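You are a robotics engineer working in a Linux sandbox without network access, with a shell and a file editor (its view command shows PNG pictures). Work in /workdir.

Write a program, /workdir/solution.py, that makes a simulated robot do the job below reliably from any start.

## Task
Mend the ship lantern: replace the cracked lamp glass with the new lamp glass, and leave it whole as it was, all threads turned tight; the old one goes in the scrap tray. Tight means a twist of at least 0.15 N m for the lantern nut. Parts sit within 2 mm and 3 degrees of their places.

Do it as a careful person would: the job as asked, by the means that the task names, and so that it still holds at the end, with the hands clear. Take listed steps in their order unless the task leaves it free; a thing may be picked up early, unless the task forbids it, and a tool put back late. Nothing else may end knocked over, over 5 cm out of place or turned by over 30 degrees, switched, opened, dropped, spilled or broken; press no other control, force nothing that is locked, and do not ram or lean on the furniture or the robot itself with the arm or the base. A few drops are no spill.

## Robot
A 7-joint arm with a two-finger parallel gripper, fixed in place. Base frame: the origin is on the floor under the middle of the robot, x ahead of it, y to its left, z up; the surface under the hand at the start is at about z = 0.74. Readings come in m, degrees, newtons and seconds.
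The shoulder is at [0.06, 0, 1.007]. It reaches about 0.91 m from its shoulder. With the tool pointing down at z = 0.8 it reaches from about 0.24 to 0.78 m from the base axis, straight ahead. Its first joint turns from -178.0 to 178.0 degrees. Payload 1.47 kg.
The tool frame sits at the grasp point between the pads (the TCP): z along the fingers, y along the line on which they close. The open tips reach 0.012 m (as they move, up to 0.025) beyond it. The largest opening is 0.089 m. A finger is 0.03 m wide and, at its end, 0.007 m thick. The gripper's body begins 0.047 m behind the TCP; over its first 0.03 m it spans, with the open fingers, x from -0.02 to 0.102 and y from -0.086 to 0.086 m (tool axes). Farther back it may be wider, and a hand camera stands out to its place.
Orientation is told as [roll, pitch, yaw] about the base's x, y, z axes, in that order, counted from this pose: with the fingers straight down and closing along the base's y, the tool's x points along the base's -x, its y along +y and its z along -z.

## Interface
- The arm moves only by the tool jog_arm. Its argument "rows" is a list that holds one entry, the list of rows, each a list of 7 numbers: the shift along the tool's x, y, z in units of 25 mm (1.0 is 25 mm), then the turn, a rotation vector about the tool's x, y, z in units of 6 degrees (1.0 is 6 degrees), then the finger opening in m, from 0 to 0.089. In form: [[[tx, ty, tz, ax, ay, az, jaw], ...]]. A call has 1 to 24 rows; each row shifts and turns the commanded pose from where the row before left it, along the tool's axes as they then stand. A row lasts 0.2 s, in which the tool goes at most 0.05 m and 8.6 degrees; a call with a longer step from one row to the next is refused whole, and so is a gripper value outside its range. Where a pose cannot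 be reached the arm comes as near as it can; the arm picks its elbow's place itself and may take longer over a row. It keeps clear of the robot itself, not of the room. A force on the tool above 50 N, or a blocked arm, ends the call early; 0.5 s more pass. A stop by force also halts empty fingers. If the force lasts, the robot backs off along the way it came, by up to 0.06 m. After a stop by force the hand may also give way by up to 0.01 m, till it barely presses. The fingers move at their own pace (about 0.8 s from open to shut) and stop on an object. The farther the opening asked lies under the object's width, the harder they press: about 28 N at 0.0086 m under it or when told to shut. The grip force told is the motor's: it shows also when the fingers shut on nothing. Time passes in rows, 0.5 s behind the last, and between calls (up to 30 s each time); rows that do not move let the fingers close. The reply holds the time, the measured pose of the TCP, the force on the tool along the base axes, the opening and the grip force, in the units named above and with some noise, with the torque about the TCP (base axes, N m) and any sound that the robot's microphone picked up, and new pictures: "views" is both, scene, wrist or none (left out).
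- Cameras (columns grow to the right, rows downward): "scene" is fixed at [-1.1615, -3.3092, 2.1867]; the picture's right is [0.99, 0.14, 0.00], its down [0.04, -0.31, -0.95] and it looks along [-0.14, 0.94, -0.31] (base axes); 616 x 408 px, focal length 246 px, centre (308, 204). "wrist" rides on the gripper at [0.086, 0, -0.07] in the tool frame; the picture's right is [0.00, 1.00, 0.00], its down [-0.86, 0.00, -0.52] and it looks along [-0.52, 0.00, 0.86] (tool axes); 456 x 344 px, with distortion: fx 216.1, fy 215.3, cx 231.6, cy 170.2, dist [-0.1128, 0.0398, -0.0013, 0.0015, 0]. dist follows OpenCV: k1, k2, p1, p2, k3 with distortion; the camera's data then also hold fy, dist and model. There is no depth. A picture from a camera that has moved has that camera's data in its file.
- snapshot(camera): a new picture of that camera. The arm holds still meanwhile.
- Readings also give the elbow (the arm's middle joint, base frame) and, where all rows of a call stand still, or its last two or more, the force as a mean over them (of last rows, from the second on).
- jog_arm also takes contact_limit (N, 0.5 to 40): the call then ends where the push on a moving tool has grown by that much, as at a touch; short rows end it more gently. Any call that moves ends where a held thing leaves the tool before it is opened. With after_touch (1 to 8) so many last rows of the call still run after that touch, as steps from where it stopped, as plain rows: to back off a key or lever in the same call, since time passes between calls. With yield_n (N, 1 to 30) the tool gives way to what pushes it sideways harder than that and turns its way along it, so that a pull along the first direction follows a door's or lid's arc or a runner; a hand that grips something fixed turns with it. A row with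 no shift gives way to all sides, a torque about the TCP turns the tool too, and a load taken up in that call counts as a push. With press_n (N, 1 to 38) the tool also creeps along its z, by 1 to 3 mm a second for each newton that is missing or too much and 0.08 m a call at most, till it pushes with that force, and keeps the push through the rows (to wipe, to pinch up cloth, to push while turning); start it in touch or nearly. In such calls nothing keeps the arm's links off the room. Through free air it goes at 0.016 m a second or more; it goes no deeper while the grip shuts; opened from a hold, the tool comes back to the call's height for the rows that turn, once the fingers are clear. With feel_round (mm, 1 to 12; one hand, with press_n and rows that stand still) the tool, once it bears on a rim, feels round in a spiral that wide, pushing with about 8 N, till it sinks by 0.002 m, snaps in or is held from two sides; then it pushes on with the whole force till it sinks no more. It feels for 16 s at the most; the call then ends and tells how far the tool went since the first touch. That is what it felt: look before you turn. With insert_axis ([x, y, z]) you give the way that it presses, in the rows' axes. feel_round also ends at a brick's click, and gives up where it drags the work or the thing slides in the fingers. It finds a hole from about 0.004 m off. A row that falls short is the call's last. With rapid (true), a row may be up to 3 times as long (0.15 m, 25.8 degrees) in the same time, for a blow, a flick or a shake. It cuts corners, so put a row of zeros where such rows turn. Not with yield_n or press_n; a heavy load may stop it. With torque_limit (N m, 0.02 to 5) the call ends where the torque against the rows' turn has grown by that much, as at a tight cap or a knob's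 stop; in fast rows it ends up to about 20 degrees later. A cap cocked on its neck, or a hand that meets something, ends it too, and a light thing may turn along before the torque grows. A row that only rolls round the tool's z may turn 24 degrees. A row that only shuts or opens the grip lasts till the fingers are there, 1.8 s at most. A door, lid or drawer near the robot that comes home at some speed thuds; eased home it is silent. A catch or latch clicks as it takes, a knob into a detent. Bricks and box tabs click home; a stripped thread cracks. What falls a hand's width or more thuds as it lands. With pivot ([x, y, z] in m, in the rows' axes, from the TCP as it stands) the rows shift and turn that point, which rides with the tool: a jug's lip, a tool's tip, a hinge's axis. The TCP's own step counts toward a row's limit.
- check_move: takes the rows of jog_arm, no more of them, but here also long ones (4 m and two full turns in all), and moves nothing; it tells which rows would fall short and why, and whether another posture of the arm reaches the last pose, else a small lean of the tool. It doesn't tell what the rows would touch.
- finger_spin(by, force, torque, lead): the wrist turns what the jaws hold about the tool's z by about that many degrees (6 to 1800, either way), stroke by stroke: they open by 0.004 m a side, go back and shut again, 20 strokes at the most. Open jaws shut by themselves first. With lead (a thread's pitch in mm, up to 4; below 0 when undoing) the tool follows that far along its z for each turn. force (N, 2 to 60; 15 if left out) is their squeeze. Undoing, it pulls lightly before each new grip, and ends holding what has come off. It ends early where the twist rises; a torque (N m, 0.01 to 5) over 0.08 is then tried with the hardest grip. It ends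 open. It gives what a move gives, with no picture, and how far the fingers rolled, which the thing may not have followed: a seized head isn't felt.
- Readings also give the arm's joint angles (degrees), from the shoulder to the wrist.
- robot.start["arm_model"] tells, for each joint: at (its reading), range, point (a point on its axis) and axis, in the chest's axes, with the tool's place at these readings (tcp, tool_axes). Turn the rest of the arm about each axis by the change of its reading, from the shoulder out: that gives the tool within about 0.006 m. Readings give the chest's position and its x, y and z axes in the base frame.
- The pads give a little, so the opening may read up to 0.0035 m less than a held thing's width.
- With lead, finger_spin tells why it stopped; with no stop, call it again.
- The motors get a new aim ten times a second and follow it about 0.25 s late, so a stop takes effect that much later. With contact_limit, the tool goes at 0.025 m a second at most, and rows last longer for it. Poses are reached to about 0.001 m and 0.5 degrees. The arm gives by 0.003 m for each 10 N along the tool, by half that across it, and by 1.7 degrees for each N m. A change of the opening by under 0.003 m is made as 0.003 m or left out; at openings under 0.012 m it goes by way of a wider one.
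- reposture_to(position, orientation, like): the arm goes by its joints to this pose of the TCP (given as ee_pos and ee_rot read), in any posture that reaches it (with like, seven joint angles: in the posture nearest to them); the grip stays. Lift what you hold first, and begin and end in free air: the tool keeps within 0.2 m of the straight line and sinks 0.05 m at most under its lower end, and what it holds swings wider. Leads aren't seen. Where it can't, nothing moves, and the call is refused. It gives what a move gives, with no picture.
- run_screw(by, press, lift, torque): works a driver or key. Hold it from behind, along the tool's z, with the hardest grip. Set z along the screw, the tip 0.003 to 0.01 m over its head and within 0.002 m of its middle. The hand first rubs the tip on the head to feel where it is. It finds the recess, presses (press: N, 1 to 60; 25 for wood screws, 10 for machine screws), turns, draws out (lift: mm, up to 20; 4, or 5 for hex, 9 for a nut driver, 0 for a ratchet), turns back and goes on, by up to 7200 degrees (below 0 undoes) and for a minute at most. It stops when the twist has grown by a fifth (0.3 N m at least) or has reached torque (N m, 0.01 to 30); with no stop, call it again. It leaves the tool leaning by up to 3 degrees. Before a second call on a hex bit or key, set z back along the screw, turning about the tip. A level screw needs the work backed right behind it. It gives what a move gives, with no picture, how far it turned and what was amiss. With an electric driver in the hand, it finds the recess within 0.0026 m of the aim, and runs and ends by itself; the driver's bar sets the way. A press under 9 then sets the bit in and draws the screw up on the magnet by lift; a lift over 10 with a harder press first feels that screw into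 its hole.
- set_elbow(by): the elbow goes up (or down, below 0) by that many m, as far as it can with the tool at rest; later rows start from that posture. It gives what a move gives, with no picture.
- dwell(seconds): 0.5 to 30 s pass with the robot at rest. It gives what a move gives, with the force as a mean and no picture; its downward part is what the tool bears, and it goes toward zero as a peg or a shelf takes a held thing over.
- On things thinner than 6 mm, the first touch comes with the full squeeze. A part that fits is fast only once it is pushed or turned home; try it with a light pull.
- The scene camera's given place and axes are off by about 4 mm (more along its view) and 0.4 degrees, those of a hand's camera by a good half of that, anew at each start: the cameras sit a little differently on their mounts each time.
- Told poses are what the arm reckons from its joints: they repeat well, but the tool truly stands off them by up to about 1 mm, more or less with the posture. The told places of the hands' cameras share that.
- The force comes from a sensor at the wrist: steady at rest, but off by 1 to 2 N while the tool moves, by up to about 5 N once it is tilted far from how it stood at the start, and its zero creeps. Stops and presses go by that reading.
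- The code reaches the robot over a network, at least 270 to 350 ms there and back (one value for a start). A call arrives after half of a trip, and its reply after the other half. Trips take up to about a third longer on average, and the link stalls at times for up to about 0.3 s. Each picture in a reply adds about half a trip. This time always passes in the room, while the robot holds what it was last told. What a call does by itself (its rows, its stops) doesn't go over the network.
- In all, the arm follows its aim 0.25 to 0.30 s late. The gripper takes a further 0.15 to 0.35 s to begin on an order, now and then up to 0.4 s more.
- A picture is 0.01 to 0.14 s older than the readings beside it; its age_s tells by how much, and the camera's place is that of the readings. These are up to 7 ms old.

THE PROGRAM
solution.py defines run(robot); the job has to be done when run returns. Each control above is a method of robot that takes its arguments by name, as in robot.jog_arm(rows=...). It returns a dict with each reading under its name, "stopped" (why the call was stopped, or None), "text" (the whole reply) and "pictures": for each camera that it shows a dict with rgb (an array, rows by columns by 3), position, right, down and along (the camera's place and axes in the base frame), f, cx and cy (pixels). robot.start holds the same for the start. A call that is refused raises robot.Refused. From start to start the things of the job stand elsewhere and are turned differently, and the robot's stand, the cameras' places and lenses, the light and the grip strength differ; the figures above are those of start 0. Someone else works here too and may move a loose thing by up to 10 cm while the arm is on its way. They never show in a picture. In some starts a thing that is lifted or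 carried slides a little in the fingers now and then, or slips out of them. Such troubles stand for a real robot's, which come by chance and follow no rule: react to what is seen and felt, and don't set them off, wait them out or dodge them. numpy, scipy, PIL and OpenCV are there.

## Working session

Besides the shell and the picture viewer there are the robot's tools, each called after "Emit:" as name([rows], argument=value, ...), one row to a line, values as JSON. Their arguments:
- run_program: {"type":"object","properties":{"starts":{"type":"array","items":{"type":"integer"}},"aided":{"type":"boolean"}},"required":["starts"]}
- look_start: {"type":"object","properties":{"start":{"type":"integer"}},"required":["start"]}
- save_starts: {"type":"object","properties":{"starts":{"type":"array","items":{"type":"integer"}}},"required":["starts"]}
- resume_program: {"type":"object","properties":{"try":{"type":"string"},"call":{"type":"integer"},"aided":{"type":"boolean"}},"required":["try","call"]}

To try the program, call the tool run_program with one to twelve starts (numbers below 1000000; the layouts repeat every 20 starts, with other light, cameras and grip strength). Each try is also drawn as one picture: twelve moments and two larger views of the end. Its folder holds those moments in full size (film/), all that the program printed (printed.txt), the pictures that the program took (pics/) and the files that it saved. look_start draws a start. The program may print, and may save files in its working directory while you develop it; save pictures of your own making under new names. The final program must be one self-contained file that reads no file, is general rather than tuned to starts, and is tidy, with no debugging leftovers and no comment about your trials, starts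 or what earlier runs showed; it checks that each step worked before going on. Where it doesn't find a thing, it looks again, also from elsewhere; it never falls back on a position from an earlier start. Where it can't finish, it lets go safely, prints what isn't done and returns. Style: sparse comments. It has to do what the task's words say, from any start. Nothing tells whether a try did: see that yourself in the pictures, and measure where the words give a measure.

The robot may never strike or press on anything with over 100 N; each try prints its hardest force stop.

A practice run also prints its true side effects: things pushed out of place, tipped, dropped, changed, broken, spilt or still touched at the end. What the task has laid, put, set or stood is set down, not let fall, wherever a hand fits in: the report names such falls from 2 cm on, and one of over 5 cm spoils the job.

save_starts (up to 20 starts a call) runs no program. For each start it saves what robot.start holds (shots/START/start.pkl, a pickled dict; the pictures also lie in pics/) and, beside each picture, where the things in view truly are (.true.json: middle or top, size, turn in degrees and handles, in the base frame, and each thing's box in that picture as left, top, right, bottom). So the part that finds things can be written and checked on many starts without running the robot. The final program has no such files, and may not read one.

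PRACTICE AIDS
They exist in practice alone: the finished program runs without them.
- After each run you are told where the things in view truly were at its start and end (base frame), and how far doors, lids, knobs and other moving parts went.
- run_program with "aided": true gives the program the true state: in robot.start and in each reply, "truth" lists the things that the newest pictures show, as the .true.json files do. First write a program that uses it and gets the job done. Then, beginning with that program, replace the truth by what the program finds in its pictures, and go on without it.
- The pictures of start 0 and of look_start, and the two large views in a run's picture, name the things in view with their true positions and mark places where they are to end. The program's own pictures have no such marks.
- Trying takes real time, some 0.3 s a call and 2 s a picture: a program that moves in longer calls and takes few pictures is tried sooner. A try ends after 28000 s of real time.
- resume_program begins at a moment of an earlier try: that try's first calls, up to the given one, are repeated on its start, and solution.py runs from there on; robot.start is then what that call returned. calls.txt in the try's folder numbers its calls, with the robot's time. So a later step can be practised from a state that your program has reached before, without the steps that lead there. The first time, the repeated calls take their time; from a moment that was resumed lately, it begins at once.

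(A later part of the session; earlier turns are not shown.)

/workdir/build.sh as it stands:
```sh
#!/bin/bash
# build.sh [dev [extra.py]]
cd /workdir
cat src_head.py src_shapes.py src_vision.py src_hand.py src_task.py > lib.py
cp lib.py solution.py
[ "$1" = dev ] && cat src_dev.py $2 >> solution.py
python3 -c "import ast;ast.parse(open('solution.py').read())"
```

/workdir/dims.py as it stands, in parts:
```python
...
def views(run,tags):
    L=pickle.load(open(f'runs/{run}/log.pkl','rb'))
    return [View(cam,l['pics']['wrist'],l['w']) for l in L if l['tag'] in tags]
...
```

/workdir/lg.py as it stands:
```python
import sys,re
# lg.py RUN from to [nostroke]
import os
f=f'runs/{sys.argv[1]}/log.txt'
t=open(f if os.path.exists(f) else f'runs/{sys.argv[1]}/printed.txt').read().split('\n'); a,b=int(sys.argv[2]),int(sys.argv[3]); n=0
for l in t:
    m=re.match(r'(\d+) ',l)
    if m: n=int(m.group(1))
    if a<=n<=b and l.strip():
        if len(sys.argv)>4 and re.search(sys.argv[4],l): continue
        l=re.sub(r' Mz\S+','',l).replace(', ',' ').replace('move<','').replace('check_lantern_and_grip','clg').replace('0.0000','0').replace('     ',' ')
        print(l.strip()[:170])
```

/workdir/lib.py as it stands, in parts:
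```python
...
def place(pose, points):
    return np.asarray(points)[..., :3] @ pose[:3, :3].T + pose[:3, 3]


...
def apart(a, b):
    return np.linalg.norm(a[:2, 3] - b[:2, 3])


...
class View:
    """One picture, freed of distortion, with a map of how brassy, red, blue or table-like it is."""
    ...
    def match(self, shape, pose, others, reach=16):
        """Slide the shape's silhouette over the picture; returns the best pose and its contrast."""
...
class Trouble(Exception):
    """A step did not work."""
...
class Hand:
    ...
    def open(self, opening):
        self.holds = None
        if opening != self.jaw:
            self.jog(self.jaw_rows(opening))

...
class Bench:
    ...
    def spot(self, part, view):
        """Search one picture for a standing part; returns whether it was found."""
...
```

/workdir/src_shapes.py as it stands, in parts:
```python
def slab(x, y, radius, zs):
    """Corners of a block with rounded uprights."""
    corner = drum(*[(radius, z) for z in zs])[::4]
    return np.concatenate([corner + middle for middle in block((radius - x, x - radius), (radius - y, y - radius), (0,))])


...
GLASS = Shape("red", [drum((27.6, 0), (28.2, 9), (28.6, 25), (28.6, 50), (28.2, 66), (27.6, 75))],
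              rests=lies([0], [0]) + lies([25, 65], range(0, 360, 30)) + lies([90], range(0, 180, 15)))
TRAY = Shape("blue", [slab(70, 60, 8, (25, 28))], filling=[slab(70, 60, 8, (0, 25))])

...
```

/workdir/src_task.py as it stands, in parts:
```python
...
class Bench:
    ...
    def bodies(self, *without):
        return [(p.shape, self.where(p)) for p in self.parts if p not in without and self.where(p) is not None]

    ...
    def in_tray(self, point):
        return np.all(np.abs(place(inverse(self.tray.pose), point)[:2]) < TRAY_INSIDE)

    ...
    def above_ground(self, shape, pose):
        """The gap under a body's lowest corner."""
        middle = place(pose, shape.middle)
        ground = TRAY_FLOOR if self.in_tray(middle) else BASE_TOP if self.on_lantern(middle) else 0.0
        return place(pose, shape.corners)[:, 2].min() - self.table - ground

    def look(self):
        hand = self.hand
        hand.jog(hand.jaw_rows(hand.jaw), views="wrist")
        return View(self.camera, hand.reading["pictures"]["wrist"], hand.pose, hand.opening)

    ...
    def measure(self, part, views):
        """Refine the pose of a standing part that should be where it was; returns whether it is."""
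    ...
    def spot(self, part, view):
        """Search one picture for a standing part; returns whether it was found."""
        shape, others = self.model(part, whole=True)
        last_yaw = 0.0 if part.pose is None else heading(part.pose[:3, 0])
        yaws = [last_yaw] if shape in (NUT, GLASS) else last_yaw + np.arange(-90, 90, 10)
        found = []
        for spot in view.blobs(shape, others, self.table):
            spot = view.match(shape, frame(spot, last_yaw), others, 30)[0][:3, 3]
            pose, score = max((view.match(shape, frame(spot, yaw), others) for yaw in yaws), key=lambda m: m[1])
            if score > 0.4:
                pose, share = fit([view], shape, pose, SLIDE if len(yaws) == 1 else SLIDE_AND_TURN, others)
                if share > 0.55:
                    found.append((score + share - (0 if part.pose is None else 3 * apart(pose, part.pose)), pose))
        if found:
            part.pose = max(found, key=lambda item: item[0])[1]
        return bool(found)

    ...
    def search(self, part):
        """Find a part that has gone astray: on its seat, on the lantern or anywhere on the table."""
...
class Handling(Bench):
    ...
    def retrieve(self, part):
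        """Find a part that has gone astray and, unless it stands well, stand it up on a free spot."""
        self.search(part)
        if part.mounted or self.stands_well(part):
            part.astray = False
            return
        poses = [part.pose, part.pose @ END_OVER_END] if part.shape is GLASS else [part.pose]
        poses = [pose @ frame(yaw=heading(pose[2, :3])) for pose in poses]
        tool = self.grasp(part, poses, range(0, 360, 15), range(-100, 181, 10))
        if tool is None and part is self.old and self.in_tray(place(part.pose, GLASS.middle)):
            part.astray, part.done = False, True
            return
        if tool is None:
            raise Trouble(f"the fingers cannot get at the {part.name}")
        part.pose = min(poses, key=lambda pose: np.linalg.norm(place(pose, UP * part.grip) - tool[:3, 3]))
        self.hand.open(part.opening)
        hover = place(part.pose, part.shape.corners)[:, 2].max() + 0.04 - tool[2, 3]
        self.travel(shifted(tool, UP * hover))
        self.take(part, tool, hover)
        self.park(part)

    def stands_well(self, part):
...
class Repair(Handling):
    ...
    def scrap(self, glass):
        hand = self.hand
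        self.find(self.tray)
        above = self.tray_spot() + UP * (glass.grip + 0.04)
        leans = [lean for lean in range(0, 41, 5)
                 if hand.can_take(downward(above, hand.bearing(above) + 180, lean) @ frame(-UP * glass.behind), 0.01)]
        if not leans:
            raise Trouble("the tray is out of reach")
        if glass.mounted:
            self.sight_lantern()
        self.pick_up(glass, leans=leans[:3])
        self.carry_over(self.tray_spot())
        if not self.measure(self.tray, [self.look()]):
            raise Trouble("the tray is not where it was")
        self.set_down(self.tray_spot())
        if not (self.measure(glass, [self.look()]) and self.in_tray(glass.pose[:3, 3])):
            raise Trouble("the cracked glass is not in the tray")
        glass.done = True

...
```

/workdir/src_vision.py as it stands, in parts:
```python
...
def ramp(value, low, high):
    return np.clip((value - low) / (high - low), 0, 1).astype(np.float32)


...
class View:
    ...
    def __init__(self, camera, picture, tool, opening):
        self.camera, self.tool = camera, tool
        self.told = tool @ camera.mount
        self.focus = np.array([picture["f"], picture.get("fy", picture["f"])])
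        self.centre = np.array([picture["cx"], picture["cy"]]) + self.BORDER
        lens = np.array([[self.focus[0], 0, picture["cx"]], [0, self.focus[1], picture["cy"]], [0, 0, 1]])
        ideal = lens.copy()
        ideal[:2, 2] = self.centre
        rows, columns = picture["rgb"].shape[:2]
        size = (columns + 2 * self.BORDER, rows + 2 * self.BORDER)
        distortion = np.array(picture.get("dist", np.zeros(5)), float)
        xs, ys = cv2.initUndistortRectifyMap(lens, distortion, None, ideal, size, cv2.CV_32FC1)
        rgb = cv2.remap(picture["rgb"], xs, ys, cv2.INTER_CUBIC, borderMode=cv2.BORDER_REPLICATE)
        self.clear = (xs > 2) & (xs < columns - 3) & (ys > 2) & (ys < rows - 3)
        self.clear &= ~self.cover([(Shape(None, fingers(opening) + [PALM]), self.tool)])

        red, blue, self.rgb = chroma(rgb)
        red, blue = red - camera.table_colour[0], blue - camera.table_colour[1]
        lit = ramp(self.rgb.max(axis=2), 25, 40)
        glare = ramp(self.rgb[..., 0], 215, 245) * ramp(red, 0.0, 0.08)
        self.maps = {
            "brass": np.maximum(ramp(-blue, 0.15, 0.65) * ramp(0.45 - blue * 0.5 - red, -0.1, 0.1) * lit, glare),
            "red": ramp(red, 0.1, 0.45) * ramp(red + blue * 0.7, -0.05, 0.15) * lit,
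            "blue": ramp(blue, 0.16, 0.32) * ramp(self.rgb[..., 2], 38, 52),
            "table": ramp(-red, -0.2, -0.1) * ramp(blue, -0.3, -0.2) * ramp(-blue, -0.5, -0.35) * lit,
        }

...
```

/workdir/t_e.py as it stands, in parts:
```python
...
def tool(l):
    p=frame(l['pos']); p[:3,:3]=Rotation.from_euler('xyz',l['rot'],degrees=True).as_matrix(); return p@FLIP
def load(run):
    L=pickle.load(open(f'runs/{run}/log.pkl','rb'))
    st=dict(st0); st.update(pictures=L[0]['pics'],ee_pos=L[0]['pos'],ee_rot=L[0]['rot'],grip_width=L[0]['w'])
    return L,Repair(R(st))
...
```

```bash
cd /workdir; python3 - <<'E'
def sub(f,a,b):
    s=open(f).read(); assert s.count(a)==1,(f,a,s.count(a)); open(f,'w').write(s.replace(a,b))
sub('src_shapes.py','filling=[slab(70, 60, 8, (0, 25))]','filling=[slab(67, 57, 8, (0, 25))]')
sub('src_task.py','''        if not self.measure(self.tray, [self.look()]):
            raise Trouble("the tray is not where it was")
''','''        pose, contrast = self.look().match(TRAY, self.tray.pose, self.bodies(self.tray))
        if contrast < 0.6 or apart(pose, self.tray.pose) > 0.008:
            raise Trouble("the tray is not where it was")
''')
sub('src_task.py','''        if tool is None and part is self.old and self.in_tray(place(part.pose, GLASS.middle)):
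            part.astray, part.done = False, True
            return
''','')
sub('src_task.py','''        if part.mounted or self.stands_well(part):
            part.astray = False
            return
''','''        if part is self.old and not part.mounted:
            part.done = self.in_tray(place(part.pose, GLASS.middle)) and self.above_ground(GLASS, part.pose) < 0.005
        if part.mounted or (part is self.old and part.done) or self.stands_well(part):
            part.astray = False
            return
''')
E
cat > st.py <<'E'
# st.py RUNPREFIX : share statistics per fit kind
import re,glob,sys,collections,numpy as np
S=collections.defaultdict(list); T=[]
for d in sorted(sum((glob.glob(f'runs/{p}*') for p in sys.argv[1:]),[])):
    n=0; ins=collections.Counter()
    for l in open(d+'/log.txt'):
        m=re.match(r'(\d+) ',l)
        if m: n=int(m.group(1))
        m=re.match(r'\s+fit (\S+) n(\d) r(\d+) .* share (\S+)',l)
        if m: S[m.group(1),m.group(2),m.group(3)].append((float(m.group(4)),d[5:].replace('_start','/')+':%d'%n))
        m=re.match(r'\s+touch (\S+)',l)
        if m: T.append((d[5:].replace('_start','/'),float(m.group(1))))
        m=re.search(r's rise<insert<(\S+)',l)
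        if m: ins[m.group(1)]+=1
    print(d[5:],'touch',[t for k,t in T if k==d[5:].replace('_start','/')],'misses',dict(ins))
for k,v in sorted(S.items()):
    v.sort(); print('%-60s n%s r%s N%3d med %.2f low'%(k[0][:60],k[1],k[2],len(v),np.median([a for a,b in v])),' '.join('%.2f@%s'%x for x in v[:3]))
E
python3 st.py 018
```

```text
018_start0 touch [0.1] misses {}
018_start11 touch [-0.5, 0.1] misses {}
018_start12 touch [-0.2, 0.3] misses {}
018_start13 touch [0.0, 0.1] misses {}
018_start14 touch [0.6, 0.3] misses {}
018_start17 touch [0.2] misses {}
018_start18 touch [-0.9, 0.6] misses {'fit_nut': 1}
018_start24 touch [-0.6] misses {}
018_start3 touch [-0.4, 0.0] misses {}
018_start6 touch [0.3, 0.2] misses {}
018_start7 touch [0.3, 0.1] misses {}
018_start9 touch [0.6, 0.0] misses {'fit_nut': 1}
calibrate<survey                                             n4 r66 N 48 med 0.87 low 0.86@018/12:12 0.86@018/12:12 0.86@018/12:12
check_grip<check_lantern_and_grip<insert                     n1 r12 N 36 med 0.96 low 0.90@018/9:253 0.90@018/9:253 0.93@018/18:221
check_grip<check_lantern_and_grip<insert                     n1 r29 N 18 med 0.90 low 0.82@018/7:133 0.82@018/7:133 0.87@018/11:134
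check_grip<check_lantern_and_grip<insert                     n1 r62 N 18 med 0.94 low 0.90@018/7:155 0.90@018/9:228 0.92@018/13:153
check_grip<pick_up<fit_glass                                 n1 r29 N 18 med 0.94 low 0.93@018/11:131 0.93@018/13:130 0.93@018/14:131
check_grip<pick_up<fit_hood                                  n1 r62 N 19 med 0.93 low 0.91@018/12:152 0.91@018/12:152 0.91@018/3:171
check_grip<pick_up<fit_nut                                   n1 r12 N 36 med 0.94 low 0.86@018/11:220 0.86@018/11:220 0.86@018/7:226
check_grip<pick_up<remove_hood                               n1 r62 N 24 med 0.96 low 0.86@018/9:92 0.87@018/9:92 0.91@018/18:91
check_grip<pick_up<scrap                                     n1 r29 N 49 med 0.89 low 0.74@018/13:110 0.75@018/11:111 0.75@018/7:110
check_grip<remove_nut                                        n1 r12 N 48 med 0.92 low 0.85@018/24:74 0.85@018/24:74 0.86@018/0:73
measure<check_lantern_and_grip<insert                        n1 r66 N 36 med 0.90 low 0.84@018/3:197 0.85@018/13:133 0.85@018/6:133
measure<pick_up<fit_glass                                    n1 r29 N  9 med 0.90 low 0.83@018/7:125 0.87@018/11:126 0.88@018/9:199
measure<pick_up<fit_hood                                     n1 r62 N 12 med 0.76 low 0.00@018/12:145 0.00@018/7:146 0.74@018/3:148
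measure<pick_up<fit_nut                                      n1 r12 N 18 med 0.88 low 0.81@018/9:246 0.83@018/6:171 0.85@018/11:172
measure<pick_up<remove_hood                                  n1 r66 N 13 med 0.94 low 0.90@018/0:86 0.91@018/11:88 0.91@018/17:105
measure<pick_up<scrap                                        n1 r29 N 14 med 0.69 low 0.00@018/9:130 0.62@018/0:139 0.62@018/17:238
measure<pick_up<scrap                                        n1 r66 N 12 med 0.90 low 0.80@018/9:105 0.85@018/13:105 0.88@018/6:105
measure<put_aside<remove_hood                                n1 r62 N 12 med 0.80 low 0.74@018/3:98 0.75@018/12:96 0.75@018/7:97
measure<put_aside<remove_nut                                 n1 r12 N 24 med 0.86 low 0.82@018/9:48 0.83@018/14:47 0.83@018/14:79
measure<scrap                                                n1 r29 N  9 med 0.82 low 0.65@018/9:191 0.71@018/7:117 0.76@018/13:117
measure<scrap                                                n1 r89 N 24 med 0.54 low 0.39@018/17:196 0.42@018/17:246 0.43@018/17:133
measure<search<retrieve                                      n2 r66 N  1 med 0.86 low 0.86@018/17:98
measure<sight_lantern<fit_glass                              n1 r66 N 18 med 0.93 low 0.90@018/6:141 0.92@018/11:142 0.92@018/12:140
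measure<sight_lantern<fit_glass                              n2 r66 N 18 med 0.90 low 0.85@018/6:143 0.86@018/9:218 0.87@018/11:144
measure<sight_lantern<fit_nut                                n1 r66 N 18 med 0.94 low 0.91@018/3:185 0.92@018/13:165 0.92@018/14:167
measure<sight_lantern<fit_nut                                n2 r66 N 18 med 0.90 low 0.84@018/6:168 0.85@018/6:217 0.86@018/7:169
measure<sight_lantern<inspect                                n1 r66 N  9 med 0.95 low 0.92@018/12:253 0.94@018/6:264 0.95@018/18:267
measure<sight_lantern<inspect                                n2 r66 N  9 med 0.91 low 0.89@018/6:266 0.89@018/7:263 0.91@018/11:260
measure<sight_lantern<remove_hood                            n1 r66 N 13 med 0.92 low 0.85@018/24:84 0.90@018/17:82 0.91@018/11:83
measure<sight_lantern<remove_hood                            n2 r66 N 13 med 0.90 low 0.84@018/6:83 0.86@018/18:83 0.88@018/11:85
measure<sight_lantern<scrap                                  n1 r66 N 12 med 0.93 low 0.88@018/24:104 0.90@018/17:122 0.90@018/3:104
measure<sight_lantern<straddle                               n1 r66 N 24 med 0.94 low 0.88@018/3:50 0.89@018/24:50 0.91@018/12:19
measure<straddle<unscrew                                     n1 r66 N 24 med 0.83 low 0.75@018/11:55 0.75@018/9:22 0.76@018/7:22
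on_seat<fit_glass                                            n2 r29 N  9 med 0.92 low 0.91@018/13:143 0.91@018/3:145 0.91@018/9:218
on_seat<inspect                                              n2 r12 N 54 med 0.95 low 0.93@018/14:264 0.93@018/14:264 0.93@018/14:264
on_seat<inspect                                              n2 r62 N  9 med 0.97 low 0.93@018/9:352 0.95@018/18:269 0.95@018/6:266
on_seat<search<retrieve                                      n2 r62 N  1 med 0.91 low 0.91@018/17:98
spot<calibrate<survey                                        n1 r29 N 12 med 1.00 low 0.99@018/12:16 1.00@018/0:16 1.00@018/11:16
spot<calibrate<survey                                        n1 r89 N 12 med 0.89 low 0.61@018/12:16 0.63@018/6:16 0.87@018/13:16
spot<find<scrap                                              n1 r89 N 25 med 0.68 low 0.63@018/12:99 0.63@018/6:100 0.65@018/11:101
spot<find<survey                                             n1 r29 N 12 med 1.00 low 0.96@018/7:4 0.98@018/12:4 1.00@018/0:4
spot<find<survey                                             n1 r66 N 12 med 0.84 low 0.67@018/9:4 0.69@018/12:4 0.74@018/18:4
spot<find<survey                                             n1 r89 N 12 med 0.86 low 0.61@018/12:4 0.65@018/6:4 0.78@018/18:4
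spot<pick_up<fit_hood                                        n1 r62 N  2 med 0.89 low 0.87@018/12:145 0.91@018/7:146
spot<pick_up<scrap                                           n1 r29 N  1 med 0.67 low 0.67@018/9:130
```

```bash
cd /workdir; python3 lg.py 018_start3 146 178 | cut -c1-150; python3 lg.py 018_start17 84 104 | cut -c1-150
```

```text
146 362s open<pick_up<fit_hood [0.4358 -0.5633 0.9149] [0.0 -0.1 -21.8] F[-0.1 0.0 0.2] w0.0519/0 J[-43 49 -26 57 20 78 137]
147 366s travel<pick_up<fit_hood [0.0967 -0.6005 0.8341] [0.4 0.0 93.6] F[-0.1 -0.1 0.0] w0.0519/0 J[-75 34 -14 93 9 54 -6]
148 PIC 32 pick_up<fit_hood [0.0969 -0.6004 0.8347] w0.0519 F[-0.1 0.0 0.3]
fit measure<pick_up<fit_hood n1 r62 (0.0969 -0.6010 0.7401 y3.7 t0.0) d(-0.2 -0.2 0.0) share 0.74
149 369s take<pick_up<fit_hood [0.0971 -0.6007 0.8266] [0.3 0.0 93.6] F[0.3 0.0 0.2] w0.0519/0 J[-75 35 -14 94 9 53 -6]
150 371s feel_down<take<pick_up [0.0975 -0.6008 0.7944] [0.4 0.0 93.6] F[-0.4 -0.2 0.0] w0.0519/0 J[-77 37 -11 94 8 49 -5]
151 372s grip<take<pick_up [0.0973 -0.6007 0.7947] [0.4 0.0 93.5] F[-0.7 0.1 0.1] w0.0315/24 J[-77 37 -11 94 8 49 -5]
152 374s rise<take<pick_up [0.097 -0.601 0.8165] [0.4 0.1 93.5] F[0.1 0.0 -1.7] w0.0315/24 J[-77 35 -12 94 8 52 -5]
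153 PIC 33 pick_up<fit_hood [0.0971 -0.6008 0.8163] w0.0315 F[0.2 0.0 -1.3]
TRUE hood[0.097 -0.601 0.788] y-176 t0
fit check_grip<pick_up<fit_hood n1 r62 (0.0969 -0.6010 0.7621 y3.8 t1.3) d(0.2 0.1 0.4) share 0.93
fit check_grip<pick_up<fit_hood n1 r62 (0.0969 -0.6011 0.7618 y3.8 t0.0) d(0.0 -0.1 -0.3) share 0.93
inhand [ 0.3 -0.2 54.5] tilt 0.4
REAL SLIP hood call 154
154 378s travel<insert<fit_hood [0.2215 -0.5871 0.8176] [0.3 -0.1 117.0] F[0.5 0.0 0.3] w0.0207/0 J[-70 36 -6 92 4 52 -14] stopped in row 8: the held 
it slipped out of the fingers; trying again
155 380s open<get_clear [0.2214 -0.5873 0.8173] [0.3 -0.1 116.9] F[-0.2 0.2 0.4] w0.0519/0 J[-70 36 -6 92 4 52 -14]
156 381s rise<get_clear [0.2213 -0.5871 0.8575] [0.3 -0.1 116.9] F[0.0 -0.1 -0.1] w0.0519/0 J[-69 33 -6 90 4 57 -14]
157 383s open<survey_views<search [0.2217 -0.5873 0.8578] [0.3 0.0 116.9] F[-0.1 -0.2 0.1] w0.0888/0 J[-69 33 -6 90 4 57 -14]
158 386s travel<survey_views<search [0.2084 -0.5393 1.0701] [-0.1 27.1 105.5] F[0.2 -0.2 0.9] w0.0888/0 J[-65 -4 -10 115 -1 42 0]
159 PIC 34 survey_views<search<retrieve [0.2083 -0.5397 1.0702] w0.0888 F[0.1 -0.2 0.7]
TRUE hood[0.18 -0.597 0.767] y-163 t0
160 390s travel<look_round<search [0.1795 -0.598 0.8877] [0.0 0.0 -158.5] F[0.1 0.0 0.1] w0.0888/0 J[-75 31 -5 88 3 61 -102]
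161 PIC 35 look_round<search<retrieve [0.1795 -0.598 0.8876] w0.0888 F[0.0 -0.2 0.2]
162 394s roll_to<look_round<search [0.1796 -0.5981 0.8874] [-0.1 0.1 1.2] F[-0.4 -0.3 0.2] w0.0888/0 J[-48 38 -40 87 26 65 85]
163 PIC 36 look_round<search<retrieve [0.1795 -0.598 0.8872] w0.0888 F[-0.1 0.1 0.4]
EXAM pic 36 hood (array([ 0.18  -0.597  0.767]) 0) true ([0.18 -0.597 0.767] 0)
164 401s open<pick_up<fit_hood [0.1795 -0.598 0.8872] [0.0 0.1 1.4] F[-0.4 -0.3 0.3] w0.0519/0 J[-48 38 -40 87 26 65 85]
165 404s travel<pick_up<fit_hood [0.1796 -0.597 0.8337] [0.0 0.0 107.2] F[-0.3 0.1 0.3] w0.0519/0 J[-63 36 -20 91 14 55 -14]
166 PIC 37 pick_up<fit_hood [0.1793 -0.5971 0.8339] w0.0519 F[-0.3 -0.2 -0.1]
fit measure<pick_up<fit_hood n1 r62 (0.1795 -0.5969 0.7401 y16.9 t0.0) d(-0.1 -0.1 0.0) share 0.75
167 406s take<pick_up<fit_hood [0.1792 -0.5974 0.8266] [0.0 0.1 107.0] F[-0.1 -0.2 0.3] w0.0519/0 J[-63 37 -20 91 14 54 -14]
168 409s feel_down<take<pick_up [0.1792 -0.597 0.7939] [0.0 0.1 107.0] F[-0.3 0.0 0.1] w0.0519/0 J[-63 40 -19 92 16 51 -15]
169 410s grip<take<pick_up [0.1793 -0.5969 0.7941] [0.1 0.1 107.0] F[0.0 0.1 0.5] w0.0315/24 J[-63 40 -19 92 16 51 -15]
170 412s rise<take<pick_up [0.1791 -0.5967 0.8158] [0.0 0.0 107.0] F[0.0 0.0 -1.8] w0.0315/24 J[-63 38 -20 92 15 53 -15]
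171 PIC 38 pick_up<fit_hood [0.1794 -0.5967 0.8163] w0.0315 F[0.1 -0.2 -1.6]
TRUE hood[0.179 -0.597 0.788] y-163 t0
fit check_grip<pick_up<fit_hood n1 r62 (0.1794 -0.5966 0.7624 y17.1 t1.2) d(-0.3 -0.0 0.1) share 0.93
fit check_grip<pick_up<fit_hood n1 r62 (0.1794 -0.5967 0.7622 y17.0 t0.1) d(0.0 -0.0 -0.3) share 0.91
inhand [-0.   0.  54.1] tilt 0.1
172 418s travel<insert<fit_hood [0.4355 -0.5637 0.9264] [0.2 0.0 157.3] F[-0.1 0.0 -1.1] w0.0315/25 J[-52 47 -8 55 6 78 -36]
173 PIC 39 clg<insert<fit_hood [0.4354 -0.5636 0.9256] w0.0315 F[-0.2 -0.1 -1.5]
TRUE hood[0.436 -0.564 0.895] y-109 t1
fit check_grip<clg<insert n1 r62 (0.4363 -0.5634 0.8691 y71.3 t0.7) d(1.0 0.4 -2.4) share 0.95
fit check_grip<clg<insert n1 r62 (0.4363 -0.5633 0.8690 y71.9 t0.1) d(-0.0 0.1 -0.1) share 0.96
inhand [ 0.7 -0.8 56.6] tilt 0.1
SLID hood call 173 [ 0.8 -0.7 -2.5] 0.0
fit measure<clg<insert n1 r66 (0.4356 -0.5643 0.7401 y67.3 t0.0) d(-0.0 0.2 0.0) share 0.92
174 421s insert<fit_hood [0.4345 -0.5646 0.9255] [0.2 -0.1 152.8] F[-0.5 -0.3 -1.6] w0.0315/24 J[-52 47 -8 55 6 78 -32]
175 422s insert<fit_hood [0.4348 -0.564 0.9118] [0.3 0.1 152.9] F[-0.2 0.0 -0.8] w0.0315/25 J[-52 47 -8 58 6 75 -32]
176 425s feel_down<insert<fit_hood [0.4346 -0.5643 0.8905] [0.2 -0.1 152.9] F[-0.1 0.0 -1.0] w0.0315/25 J[-52 48 -8 60 6 73 -32] TOUCH
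177 427s open<let_go<insert [0.4348 -0.5645 0.8908] [0.2 0.0 152.9] F[-0.2 -0.3 0.4] w0.0516/0 J[-52 48 -8 60 6 73 -32]
178 428s rise<fit_hood [0.4345 -0.5638 0.9253] [0.2 -0.1 152.8] F[-0.2 -0.1 -0.1] w0.0516/0 J[-52 47 -8 56 6 78 -32]
84 PIC 15 sight_lantern<remove_hood [0.4804 -0.5127 0.9153] w0.0888 F[-0.2 0.1 -0.5]
fit measure<sight_lantern<remove_hood n2 r66 (0.4797 -0.5130 0.7398 y41.6 t0.0) d(0.3 -0.0 0.0) share 0.91
85 236s open<pick_up<remove_hood [0.4804 -0.5127 0.9152] [-0.2 0.1 -20.6] F[-0.3 0.2 -0.3] w0.0515/0 J[-17 64 -75 61 60 90 126]
86 241s travel<pick_up<remove_hood [0.4797 -0.513 0.927] [0.0 -0.1 131.6] F[0.0 0.3 -0.3] w0.0515/0 J[-22 56 -59 60 45 85 -21]
87 PIC 16 pick_up<remove_hood [0.48 -0.5128 0.9269] w0.0515 F[-0.1 0.3 -0.4]
fit measure<pick_up<remove_hood n1 r66 (0.4796 -0.5130 0.7398 y41.5 t0.0) d(-0.1 -0.0 0.0) share 0.91
88 243s take<pick_up<remove_hood [0.4803 -0.5132 0.9193] [0.0 -0.1 131.5] F[-0.2 0.3 -0.3] w0.0515/0 J[-21 56 -58 61 45 84 -22]
89 245s feel_down<take<pick_up [0.4802 -0.5128 0.8868] [0.0 -0.2 131.5] F[-0.2 0.4 -0.3] w0.0515/0 J[-20 57 -57 65 46 80 -22]
90 247s grip<take<pick_up [0.48 -0.5128 0.8867] [0.0 -0.1 131.5] F[-0.5 0.4 0.1] w0.0317/27 J[-20 57 -57 65 46 80 -22]
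REAL SLIP hood call 91
91 249s rise<take<pick_up [0.4802 -0.5131 0.9092] [0.0 -0.1 131.5] F[-0.1 0.3 -0.2] w0.0208/0 J[-21 56 -58 62 45 82 -22] stopped in row 6: the held th
it slipped out of the fingers; trying again
92 250s open<get_clear [0.4801 -0.5131 0.9091] [0.0 -0.1 131.5] F[-0.3 0.2 -0.4] w0.0515/0 J[-21 56 -58 62 45 82 -22]
93 252s rise<get_clear [0.48 -0.5131 0.9494] [0.0 -0.1 131.5] F[-0.2 0.4 -0.1] w0.0515/0 J[-24 54 -57 57 43 88 -20]
94 254s open<look_round<search [0.48 -0.5131 0.9493] [0.0 -0.1 131.5] F[-0.3 0.3 -0.1] w0.0888/0 J[-24 54 -57 57 43 88 -20]
95 257s travel<look_round<search [0.4804 -0.5131 0.9149] [-0.3 -0.1 -130.7] F[0.0 0.1 -0.2] w0.0888/0 J[-27 50 -44 62 33 79 -115]
96 PIC 17 look_round<search<retrieve [0.4805 -0.5131 0.9152] w0.0888 F[0.1 0.3 -0.1]
97 261s roll_to<look_round<search [0.4795 -0.5134 0.9151] [0.0 0.0 29.1] F[-0.2 0.5 -0.4] w0.0888/0 J[-18 62 -70 61 56 88 78]
98 PIC 18 look_round<search<retrieve [0.4798 -0.5132 0.9151] w0.0888 F[-0.2 0.2 0.0]
fit measure<search<retrieve n2 r66 (0.4800 -0.5127 0.7398 y40.8 t0.0) d(0.3 0.2 0.0) share 0.86
fit on_seat<search<retrieve n2 r62 (0.4803 -0.5124 0.8331 y41.8 t0.0) d(0.3 0.3 0.3) share 0.91
99 266s travel<sight_lantern<remove_hood [0.4809 -0.5126 0.9156] [0.0 -0.1 130.7] F[-0.3 -0.1 0.1] w0.0888/0 J[-21 56 -58 62 45 83 -21]
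100 PIC 19 sight_lantern<remove_hood [0.4808 -0.5126 0.9158] w0.0888 F[-0.3 0.1 -0.2]
fit measure<sight_lantern<remove_hood n1 r66 (0.4798 -0.5129 0.7398 y41.5 t0.0) d(-0.2 -0.2 0.0) share 0.92
101 270s roll_to<sight_lantern<remove_hood [0.4803 -0.5123 0.9146] [0.0 0.2 -20.9] F[-0.2 0.3 -0.3] w0.0888/0 J[-17 64 -74 60 60 90 127]
102 PIC 20 sight_lantern<remove_hood [0.4803 -0.5124 0.915] w0.0888 F[-0.2 0.3 -0.2]
fit measure<sight_lantern<remove_hood n2 r66 (0.4799 -0.5128 0.7398 y41.8 t0.0) d(0.1 0.1 0.0) share 0.92
103 272s open<pick_up<remove_hood [0.4803 -0.5124 0.915] [0.0 0.2 -20.6] F[-0.2 0.3 -0.1] w0.0515/0 J[-17 64 -74 60 60 90 126]
104 278s travel<pick_up<remove_hood [0.4807 -0.5131 0.9277] [0.1 0.0 131.5] F[-0.3 0.2 -0.2] w0.0515/0 J[-22 55 -58 60 44 85 -21]
```

```bash
cd /workdir; ./build.sh; cat > t_spot.py <<'E'
import sys,glob,lib
from t_e import *
from multiprocessing import Pool
def one(run):
    L,job=load(run); out=[]
    _fit=lib.fit
    def f(views,shape,pose,slack,others=(),*a,**k):
        sc=views[0].match(shape,pose,others,1)[1]; p,s=_fit(views,shape,pose,slack,others,*a,**k); out.append('%.2f/%.2f'%(sc,s)); return p,s
    lib.fit=f
    idx=[i for i,l in enumerate(L) if 'find' in l['tag']]
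    v=View(job.camera,L[idx[0]]['pics']['wrist'],tool(L[idx[0]]),L[idx[0]]['w'])
    for p in (job.lantern,job.tray,job.new): out.append(p.name.split()[-1]); job.spot(p,v)
    for i in idx[1:2]:
        f0=[x for l in L[:i] for x in l.get('fits',[])]; job.camera.error=f0[-1][2]
        v=View(job.camera,L[i]['pics']['wrist'],tool(L[i]),L[i]['w']); out.append('tray'); job.spot(job.tray,v)
    lib.fit=_fit
    return run+' '+' '.join(out)
runs=[d[5:] for d in sorted(glob.glob('runs/01[568]*'))]
with Pool(4) as P:
    for r in P.imap(one,runs): print(r)
E
nproc; time python3 t_spot.py
```

```text
2
015_start1 lantern 0.92/0.95 tray 0.95/0.89 glass 0.72/0.97 tray 0.94/0.90
015_start10 lantern 0.88/0.94 tray 0.95/0.74 glass 0.87/1.00 tray 0.92/0.67
015_start11 lantern 0.88/0.81 tray 0.93/0.85 glass 0.87/1.00 tray 0.94/0.64
015_start12 lantern 0.83/0.62 tray 0.90/0.51 glass 0.88/1.00
015_start13 lantern 0.89/0.91 tray 0.88/0.81 glass 0.88/1.00 tray 0.94/0.65
015_start14 lantern 0.89/0.96 tray 0.97/0.92 glass 0.89/1.00 tray 0.93/0.70
015_start3 lantern 0.88/0.86 tray 0.89/0.87 glass 0.89/1.00 tray 0.95/0.80
015_start5 lantern 0.88/0.84 tray 0.89/0.61 glass 0.88/1.00 tray 0.95/0.90
015_start6 lantern 0.89/0.80 tray 0.93/0.66 glass 0.89/1.00 tray 0.93/0.69
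015_start7 lantern 0.89/0.75 tray 0.90/0.90 glass 0.85/0.94
015_start8 lantern 0.87/0.93 tray 0.89/0.63 glass 0.87/1.00 tray 0.92/0.68
015_start9 lantern 0.80/0.70 tray 0.94/0.85 glass 0.88/1.00 tray 0.95/0.74
016_start15 lantern 0.90/0.88 tray 0.95/0.77 glass 0.89/1.00 tray 0.95/0.65
016_start16 lantern 0.89/0.76 tray 0.95/0.83 glass 0.86/1.00 tray 0.94/0.70
016_start17 lantern 0.91/0.95 tray 0.94/0.86 glass 0.87/1.00 tray 0.93/0.68
016_start18 lantern 0.88/0.74 tray 0.86/0.82 glass 0.90/1.00
016_start19 lantern 0.87/0.88 tray 0.94/0.61 glass 0.86/1.00 tray 0.90/0.65
016_start20 lantern 0.87/0.96 tray 0.95/0.87 glass 0.88/1.00 tray 0.91/0.70
016_start22 lantern 0.90/0.94 tray 0.96/0.88 glass 0.86/1.00 tray 0.95/0.61
016_start24 lantern 0.90/0.87 tray 0.90/0.86 glass 0.88/1.00 tray 0.92/0.70
016_start27 lantern 0.88/0.89 tray 0.90/0.88 glass 0.86/1.00 tray 0.95/0.63
016_start31 lantern 0.85/0.74 tray 0.93/0.86 glass 0.87/1.00 tray 0.93/0.63
016_start34 lantern 0.90/0.95 tray 0.96/0.85 glass 0.88/1.00 tray 0.94/0.67
016_start6 lantern 0.89/0.80 tray 0.93/0.66 glass 0.89/1.00 tray 0.92/0.65
018_start0 lantern 0.88/0.92 tray 0.95/0.80 glass 0.87/1.00 tray 0.94/0.70
018_start11 lantern 0.88/0.82 tray 0.93/0.88 glass 0.87/1.00 tray 0.94/0.66
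018_start12 lantern 0.83/0.69 tray 0.90/0.51 glass 0.88/0.98 tray 0.89/0.63
018_start13 lantern 0.88/0.90 tray 0.88/0.85 glass 0.89/1.00 tray 0.95/0.61
018_start14 lantern 0.89/0.96 tray 0.97/0.92 glass 0.89/1.00 tray 0.93/0.68
018_start17 lantern 0.91/0.94 tray 0.94/0.86 glass 0.87/1.00 tray 0.93/0.66
018_start18 lantern 0.88/0.74 tray 0.87/0.85 glass 0.91/1.00 tray 0.95/0.92
018_start24 lantern 0.90/0.86 tray 0.90/0.86 glass 0.88/1.00 tray 0.93/0.70
018_start3 lantern 0.89/0.86 tray 0.89/0.88 glass 0.89/1.00 tray 0.95/0.79
018_start6 lantern 0.89/0.83 tray 0.93/0.65 glass 0.89/1.00 tray 0.92/0.63
018_start7 lantern 0.89/0.74 tray 0.90/0.90 glass 0.85/0.96 tray 0.95/0.65
018_start9 lantern 0.81/0.67 tray 0.95/0.77 glass 0.87/1.00 tray 0.95/0.78
real	0m10.454s
user	0m19.796s
sys	0m0.686s
```

```bash
cd /workdir; python3 - <<'E'
def sub(f,a,b):
    s=open(f).read(); assert s.count(a)==1,(f,a,s.count(a)); open(f,'w').write(s.replace(a,b))
sub('src_task.py','''                if share > 0.55:
                    found''','''                if score + share > 1.1:
                    found''')
sub('src_vision.py','ramp(self.rgb[..., 2], 38, 52)','ramp(self.rgb[..., 2], 26, 38)')
E
./build.sh; python3 t_spot.py
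```

```text
015_start1 lantern 0.92/0.95 tray 0.95/0.89 glass 0.72/0.97 tray 0.96/0.90
015_start10 lantern 0.88/0.94 tray 0.95/0.74 glass 0.87/1.00 tray 0.94/0.68
015_start11 lantern 0.88/0.81 tray 0.93/0.85 glass 0.87/1.00 tray 0.95/0.62
015_start12 lantern 0.83/0.62 tray 0.90/0.51 glass 0.88/1.00
015_start13 lantern 0.89/0.91 tray 0.88/0.81 glass 0.88/1.00 tray 0.95/0.65
015_start14 lantern 0.89/0.96 tray 0.97/0.92 glass 0.89/1.00 tray 0.95/0.71
015_start3 lantern 0.88/0.86 tray 0.89/0.87 glass 0.89/1.00 tray 0.95/0.80
015_start5 lantern 0.88/0.84 tray 0.89/0.61 glass 0.88/1.00 tray 0.96/0.90
015_start6 lantern 0.89/0.80 tray 0.93/0.66 glass 0.89/1.00 tray 0.96/0.69
015_start7 lantern 0.89/0.75 tray 0.90/0.90 glass 0.85/0.94
015_start8 lantern 0.87/0.93 tray 0.89/0.63 glass 0.87/1.00 tray 0.95/0.64
015_start9 lantern 0.80/0.70 tray 0.94/0.85 glass 0.88/1.00 tray 0.95/0.75
016_start15 lantern 0.90/0.88 tray 0.95/0.77 glass 0.89/1.00 tray 0.95/0.65
016_start16 lantern 0.89/0.76 tray 0.95/0.83 glass 0.86/1.00 tray 0.95/0.70
016_start17 lantern 0.91/0.95 tray 0.94/0.86 glass 0.87/1.00 tray 0.95/0.68
016_start18 lantern 0.88/0.74 tray 0.86/0.84 glass 0.90/1.00
016_start19 lantern 0.87/0.88 tray 0.94/0.61 glass 0.86/1.00 tray 0.95/0.65
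016_start20 lantern 0.87/0.96 tray 0.95/0.87 glass 0.88/1.00 tray 0.95/0.70
016_start22 lantern 0.90/0.94 tray 0.96/0.88 glass 0.86/1.00 tray 0.95/0.61
016_start24 lantern 0.90/0.87 tray 0.90/0.86 glass 0.88/1.00 tray 0.94/0.70
016_start27 lantern 0.88/0.89 tray 0.90/0.88 glass 0.86/1.00 tray 0.95/0.63
016_start31 lantern 0.85/0.74 tray 0.93/0.86 glass 0.87/1.00 tray 0.95/0.63
016_start34 lantern 0.90/0.95 tray 0.96/0.85 glass 0.88/1.00 tray 0.96/0.65
016_start6 lantern 0.89/0.80 tray 0.93/0.66 glass 0.89/1.00 tray 0.95/0.67
018_start0 lantern 0.88/0.92 tray 0.95/0.80 glass 0.87/1.00 tray 0.95/0.70
018_start11 lantern 0.88/0.82 tray 0.93/0.88 glass 0.87/1.00 tray 0.95/0.66
018_start12 lantern 0.83/0.69 tray 0.90/0.51 glass 0.88/0.98 tray 0.94/0.68
018_start13 lantern 0.88/0.90 tray 0.88/0.85 glass 0.89/1.00 tray 0.95/0.61
018_start14 lantern 0.89/0.96 tray 0.97/0.92 glass 0.89/1.00 tray 0.96/0.70
018_start17 lantern 0.91/0.94 tray 0.94/0.86 glass 0.87/1.00 tray 0.95/0.67
018_start18 lantern 0.88/0.74 tray 0.87/0.85 glass 0.91/1.00 tray 0.96/0.92
018_start24 lantern 0.90/0.86 tray 0.90/0.86 glass 0.88/1.00 tray 0.94/0.71
018_start3 lantern 0.89/0.86 tray 0.89/0.88 glass 0.89/1.00 tray 0.95/0.79
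018_start6 lantern 0.89/0.83 tray 0.93/0.65 glass 0.89/1.00 tray 0.95/0.68
018_start7 lantern 0.89/0.74 tray 0.90/0.90 glass 0.85/0.96 tray 0.95/0.65
018_start9 lantern 0.81/0.67 tray 0.95/0.77 glass 0.87/1.00 tray 0.95/0.78
```

```bash
cd /workdir; sed -i 's/ramp(self.rgb\[..., 2\], 26, 38)/ramp(self.rgb[..., 2], 38, 52)/' src_vision.py
./build.sh dev sc_tip.py
```

```text
(no output)
```

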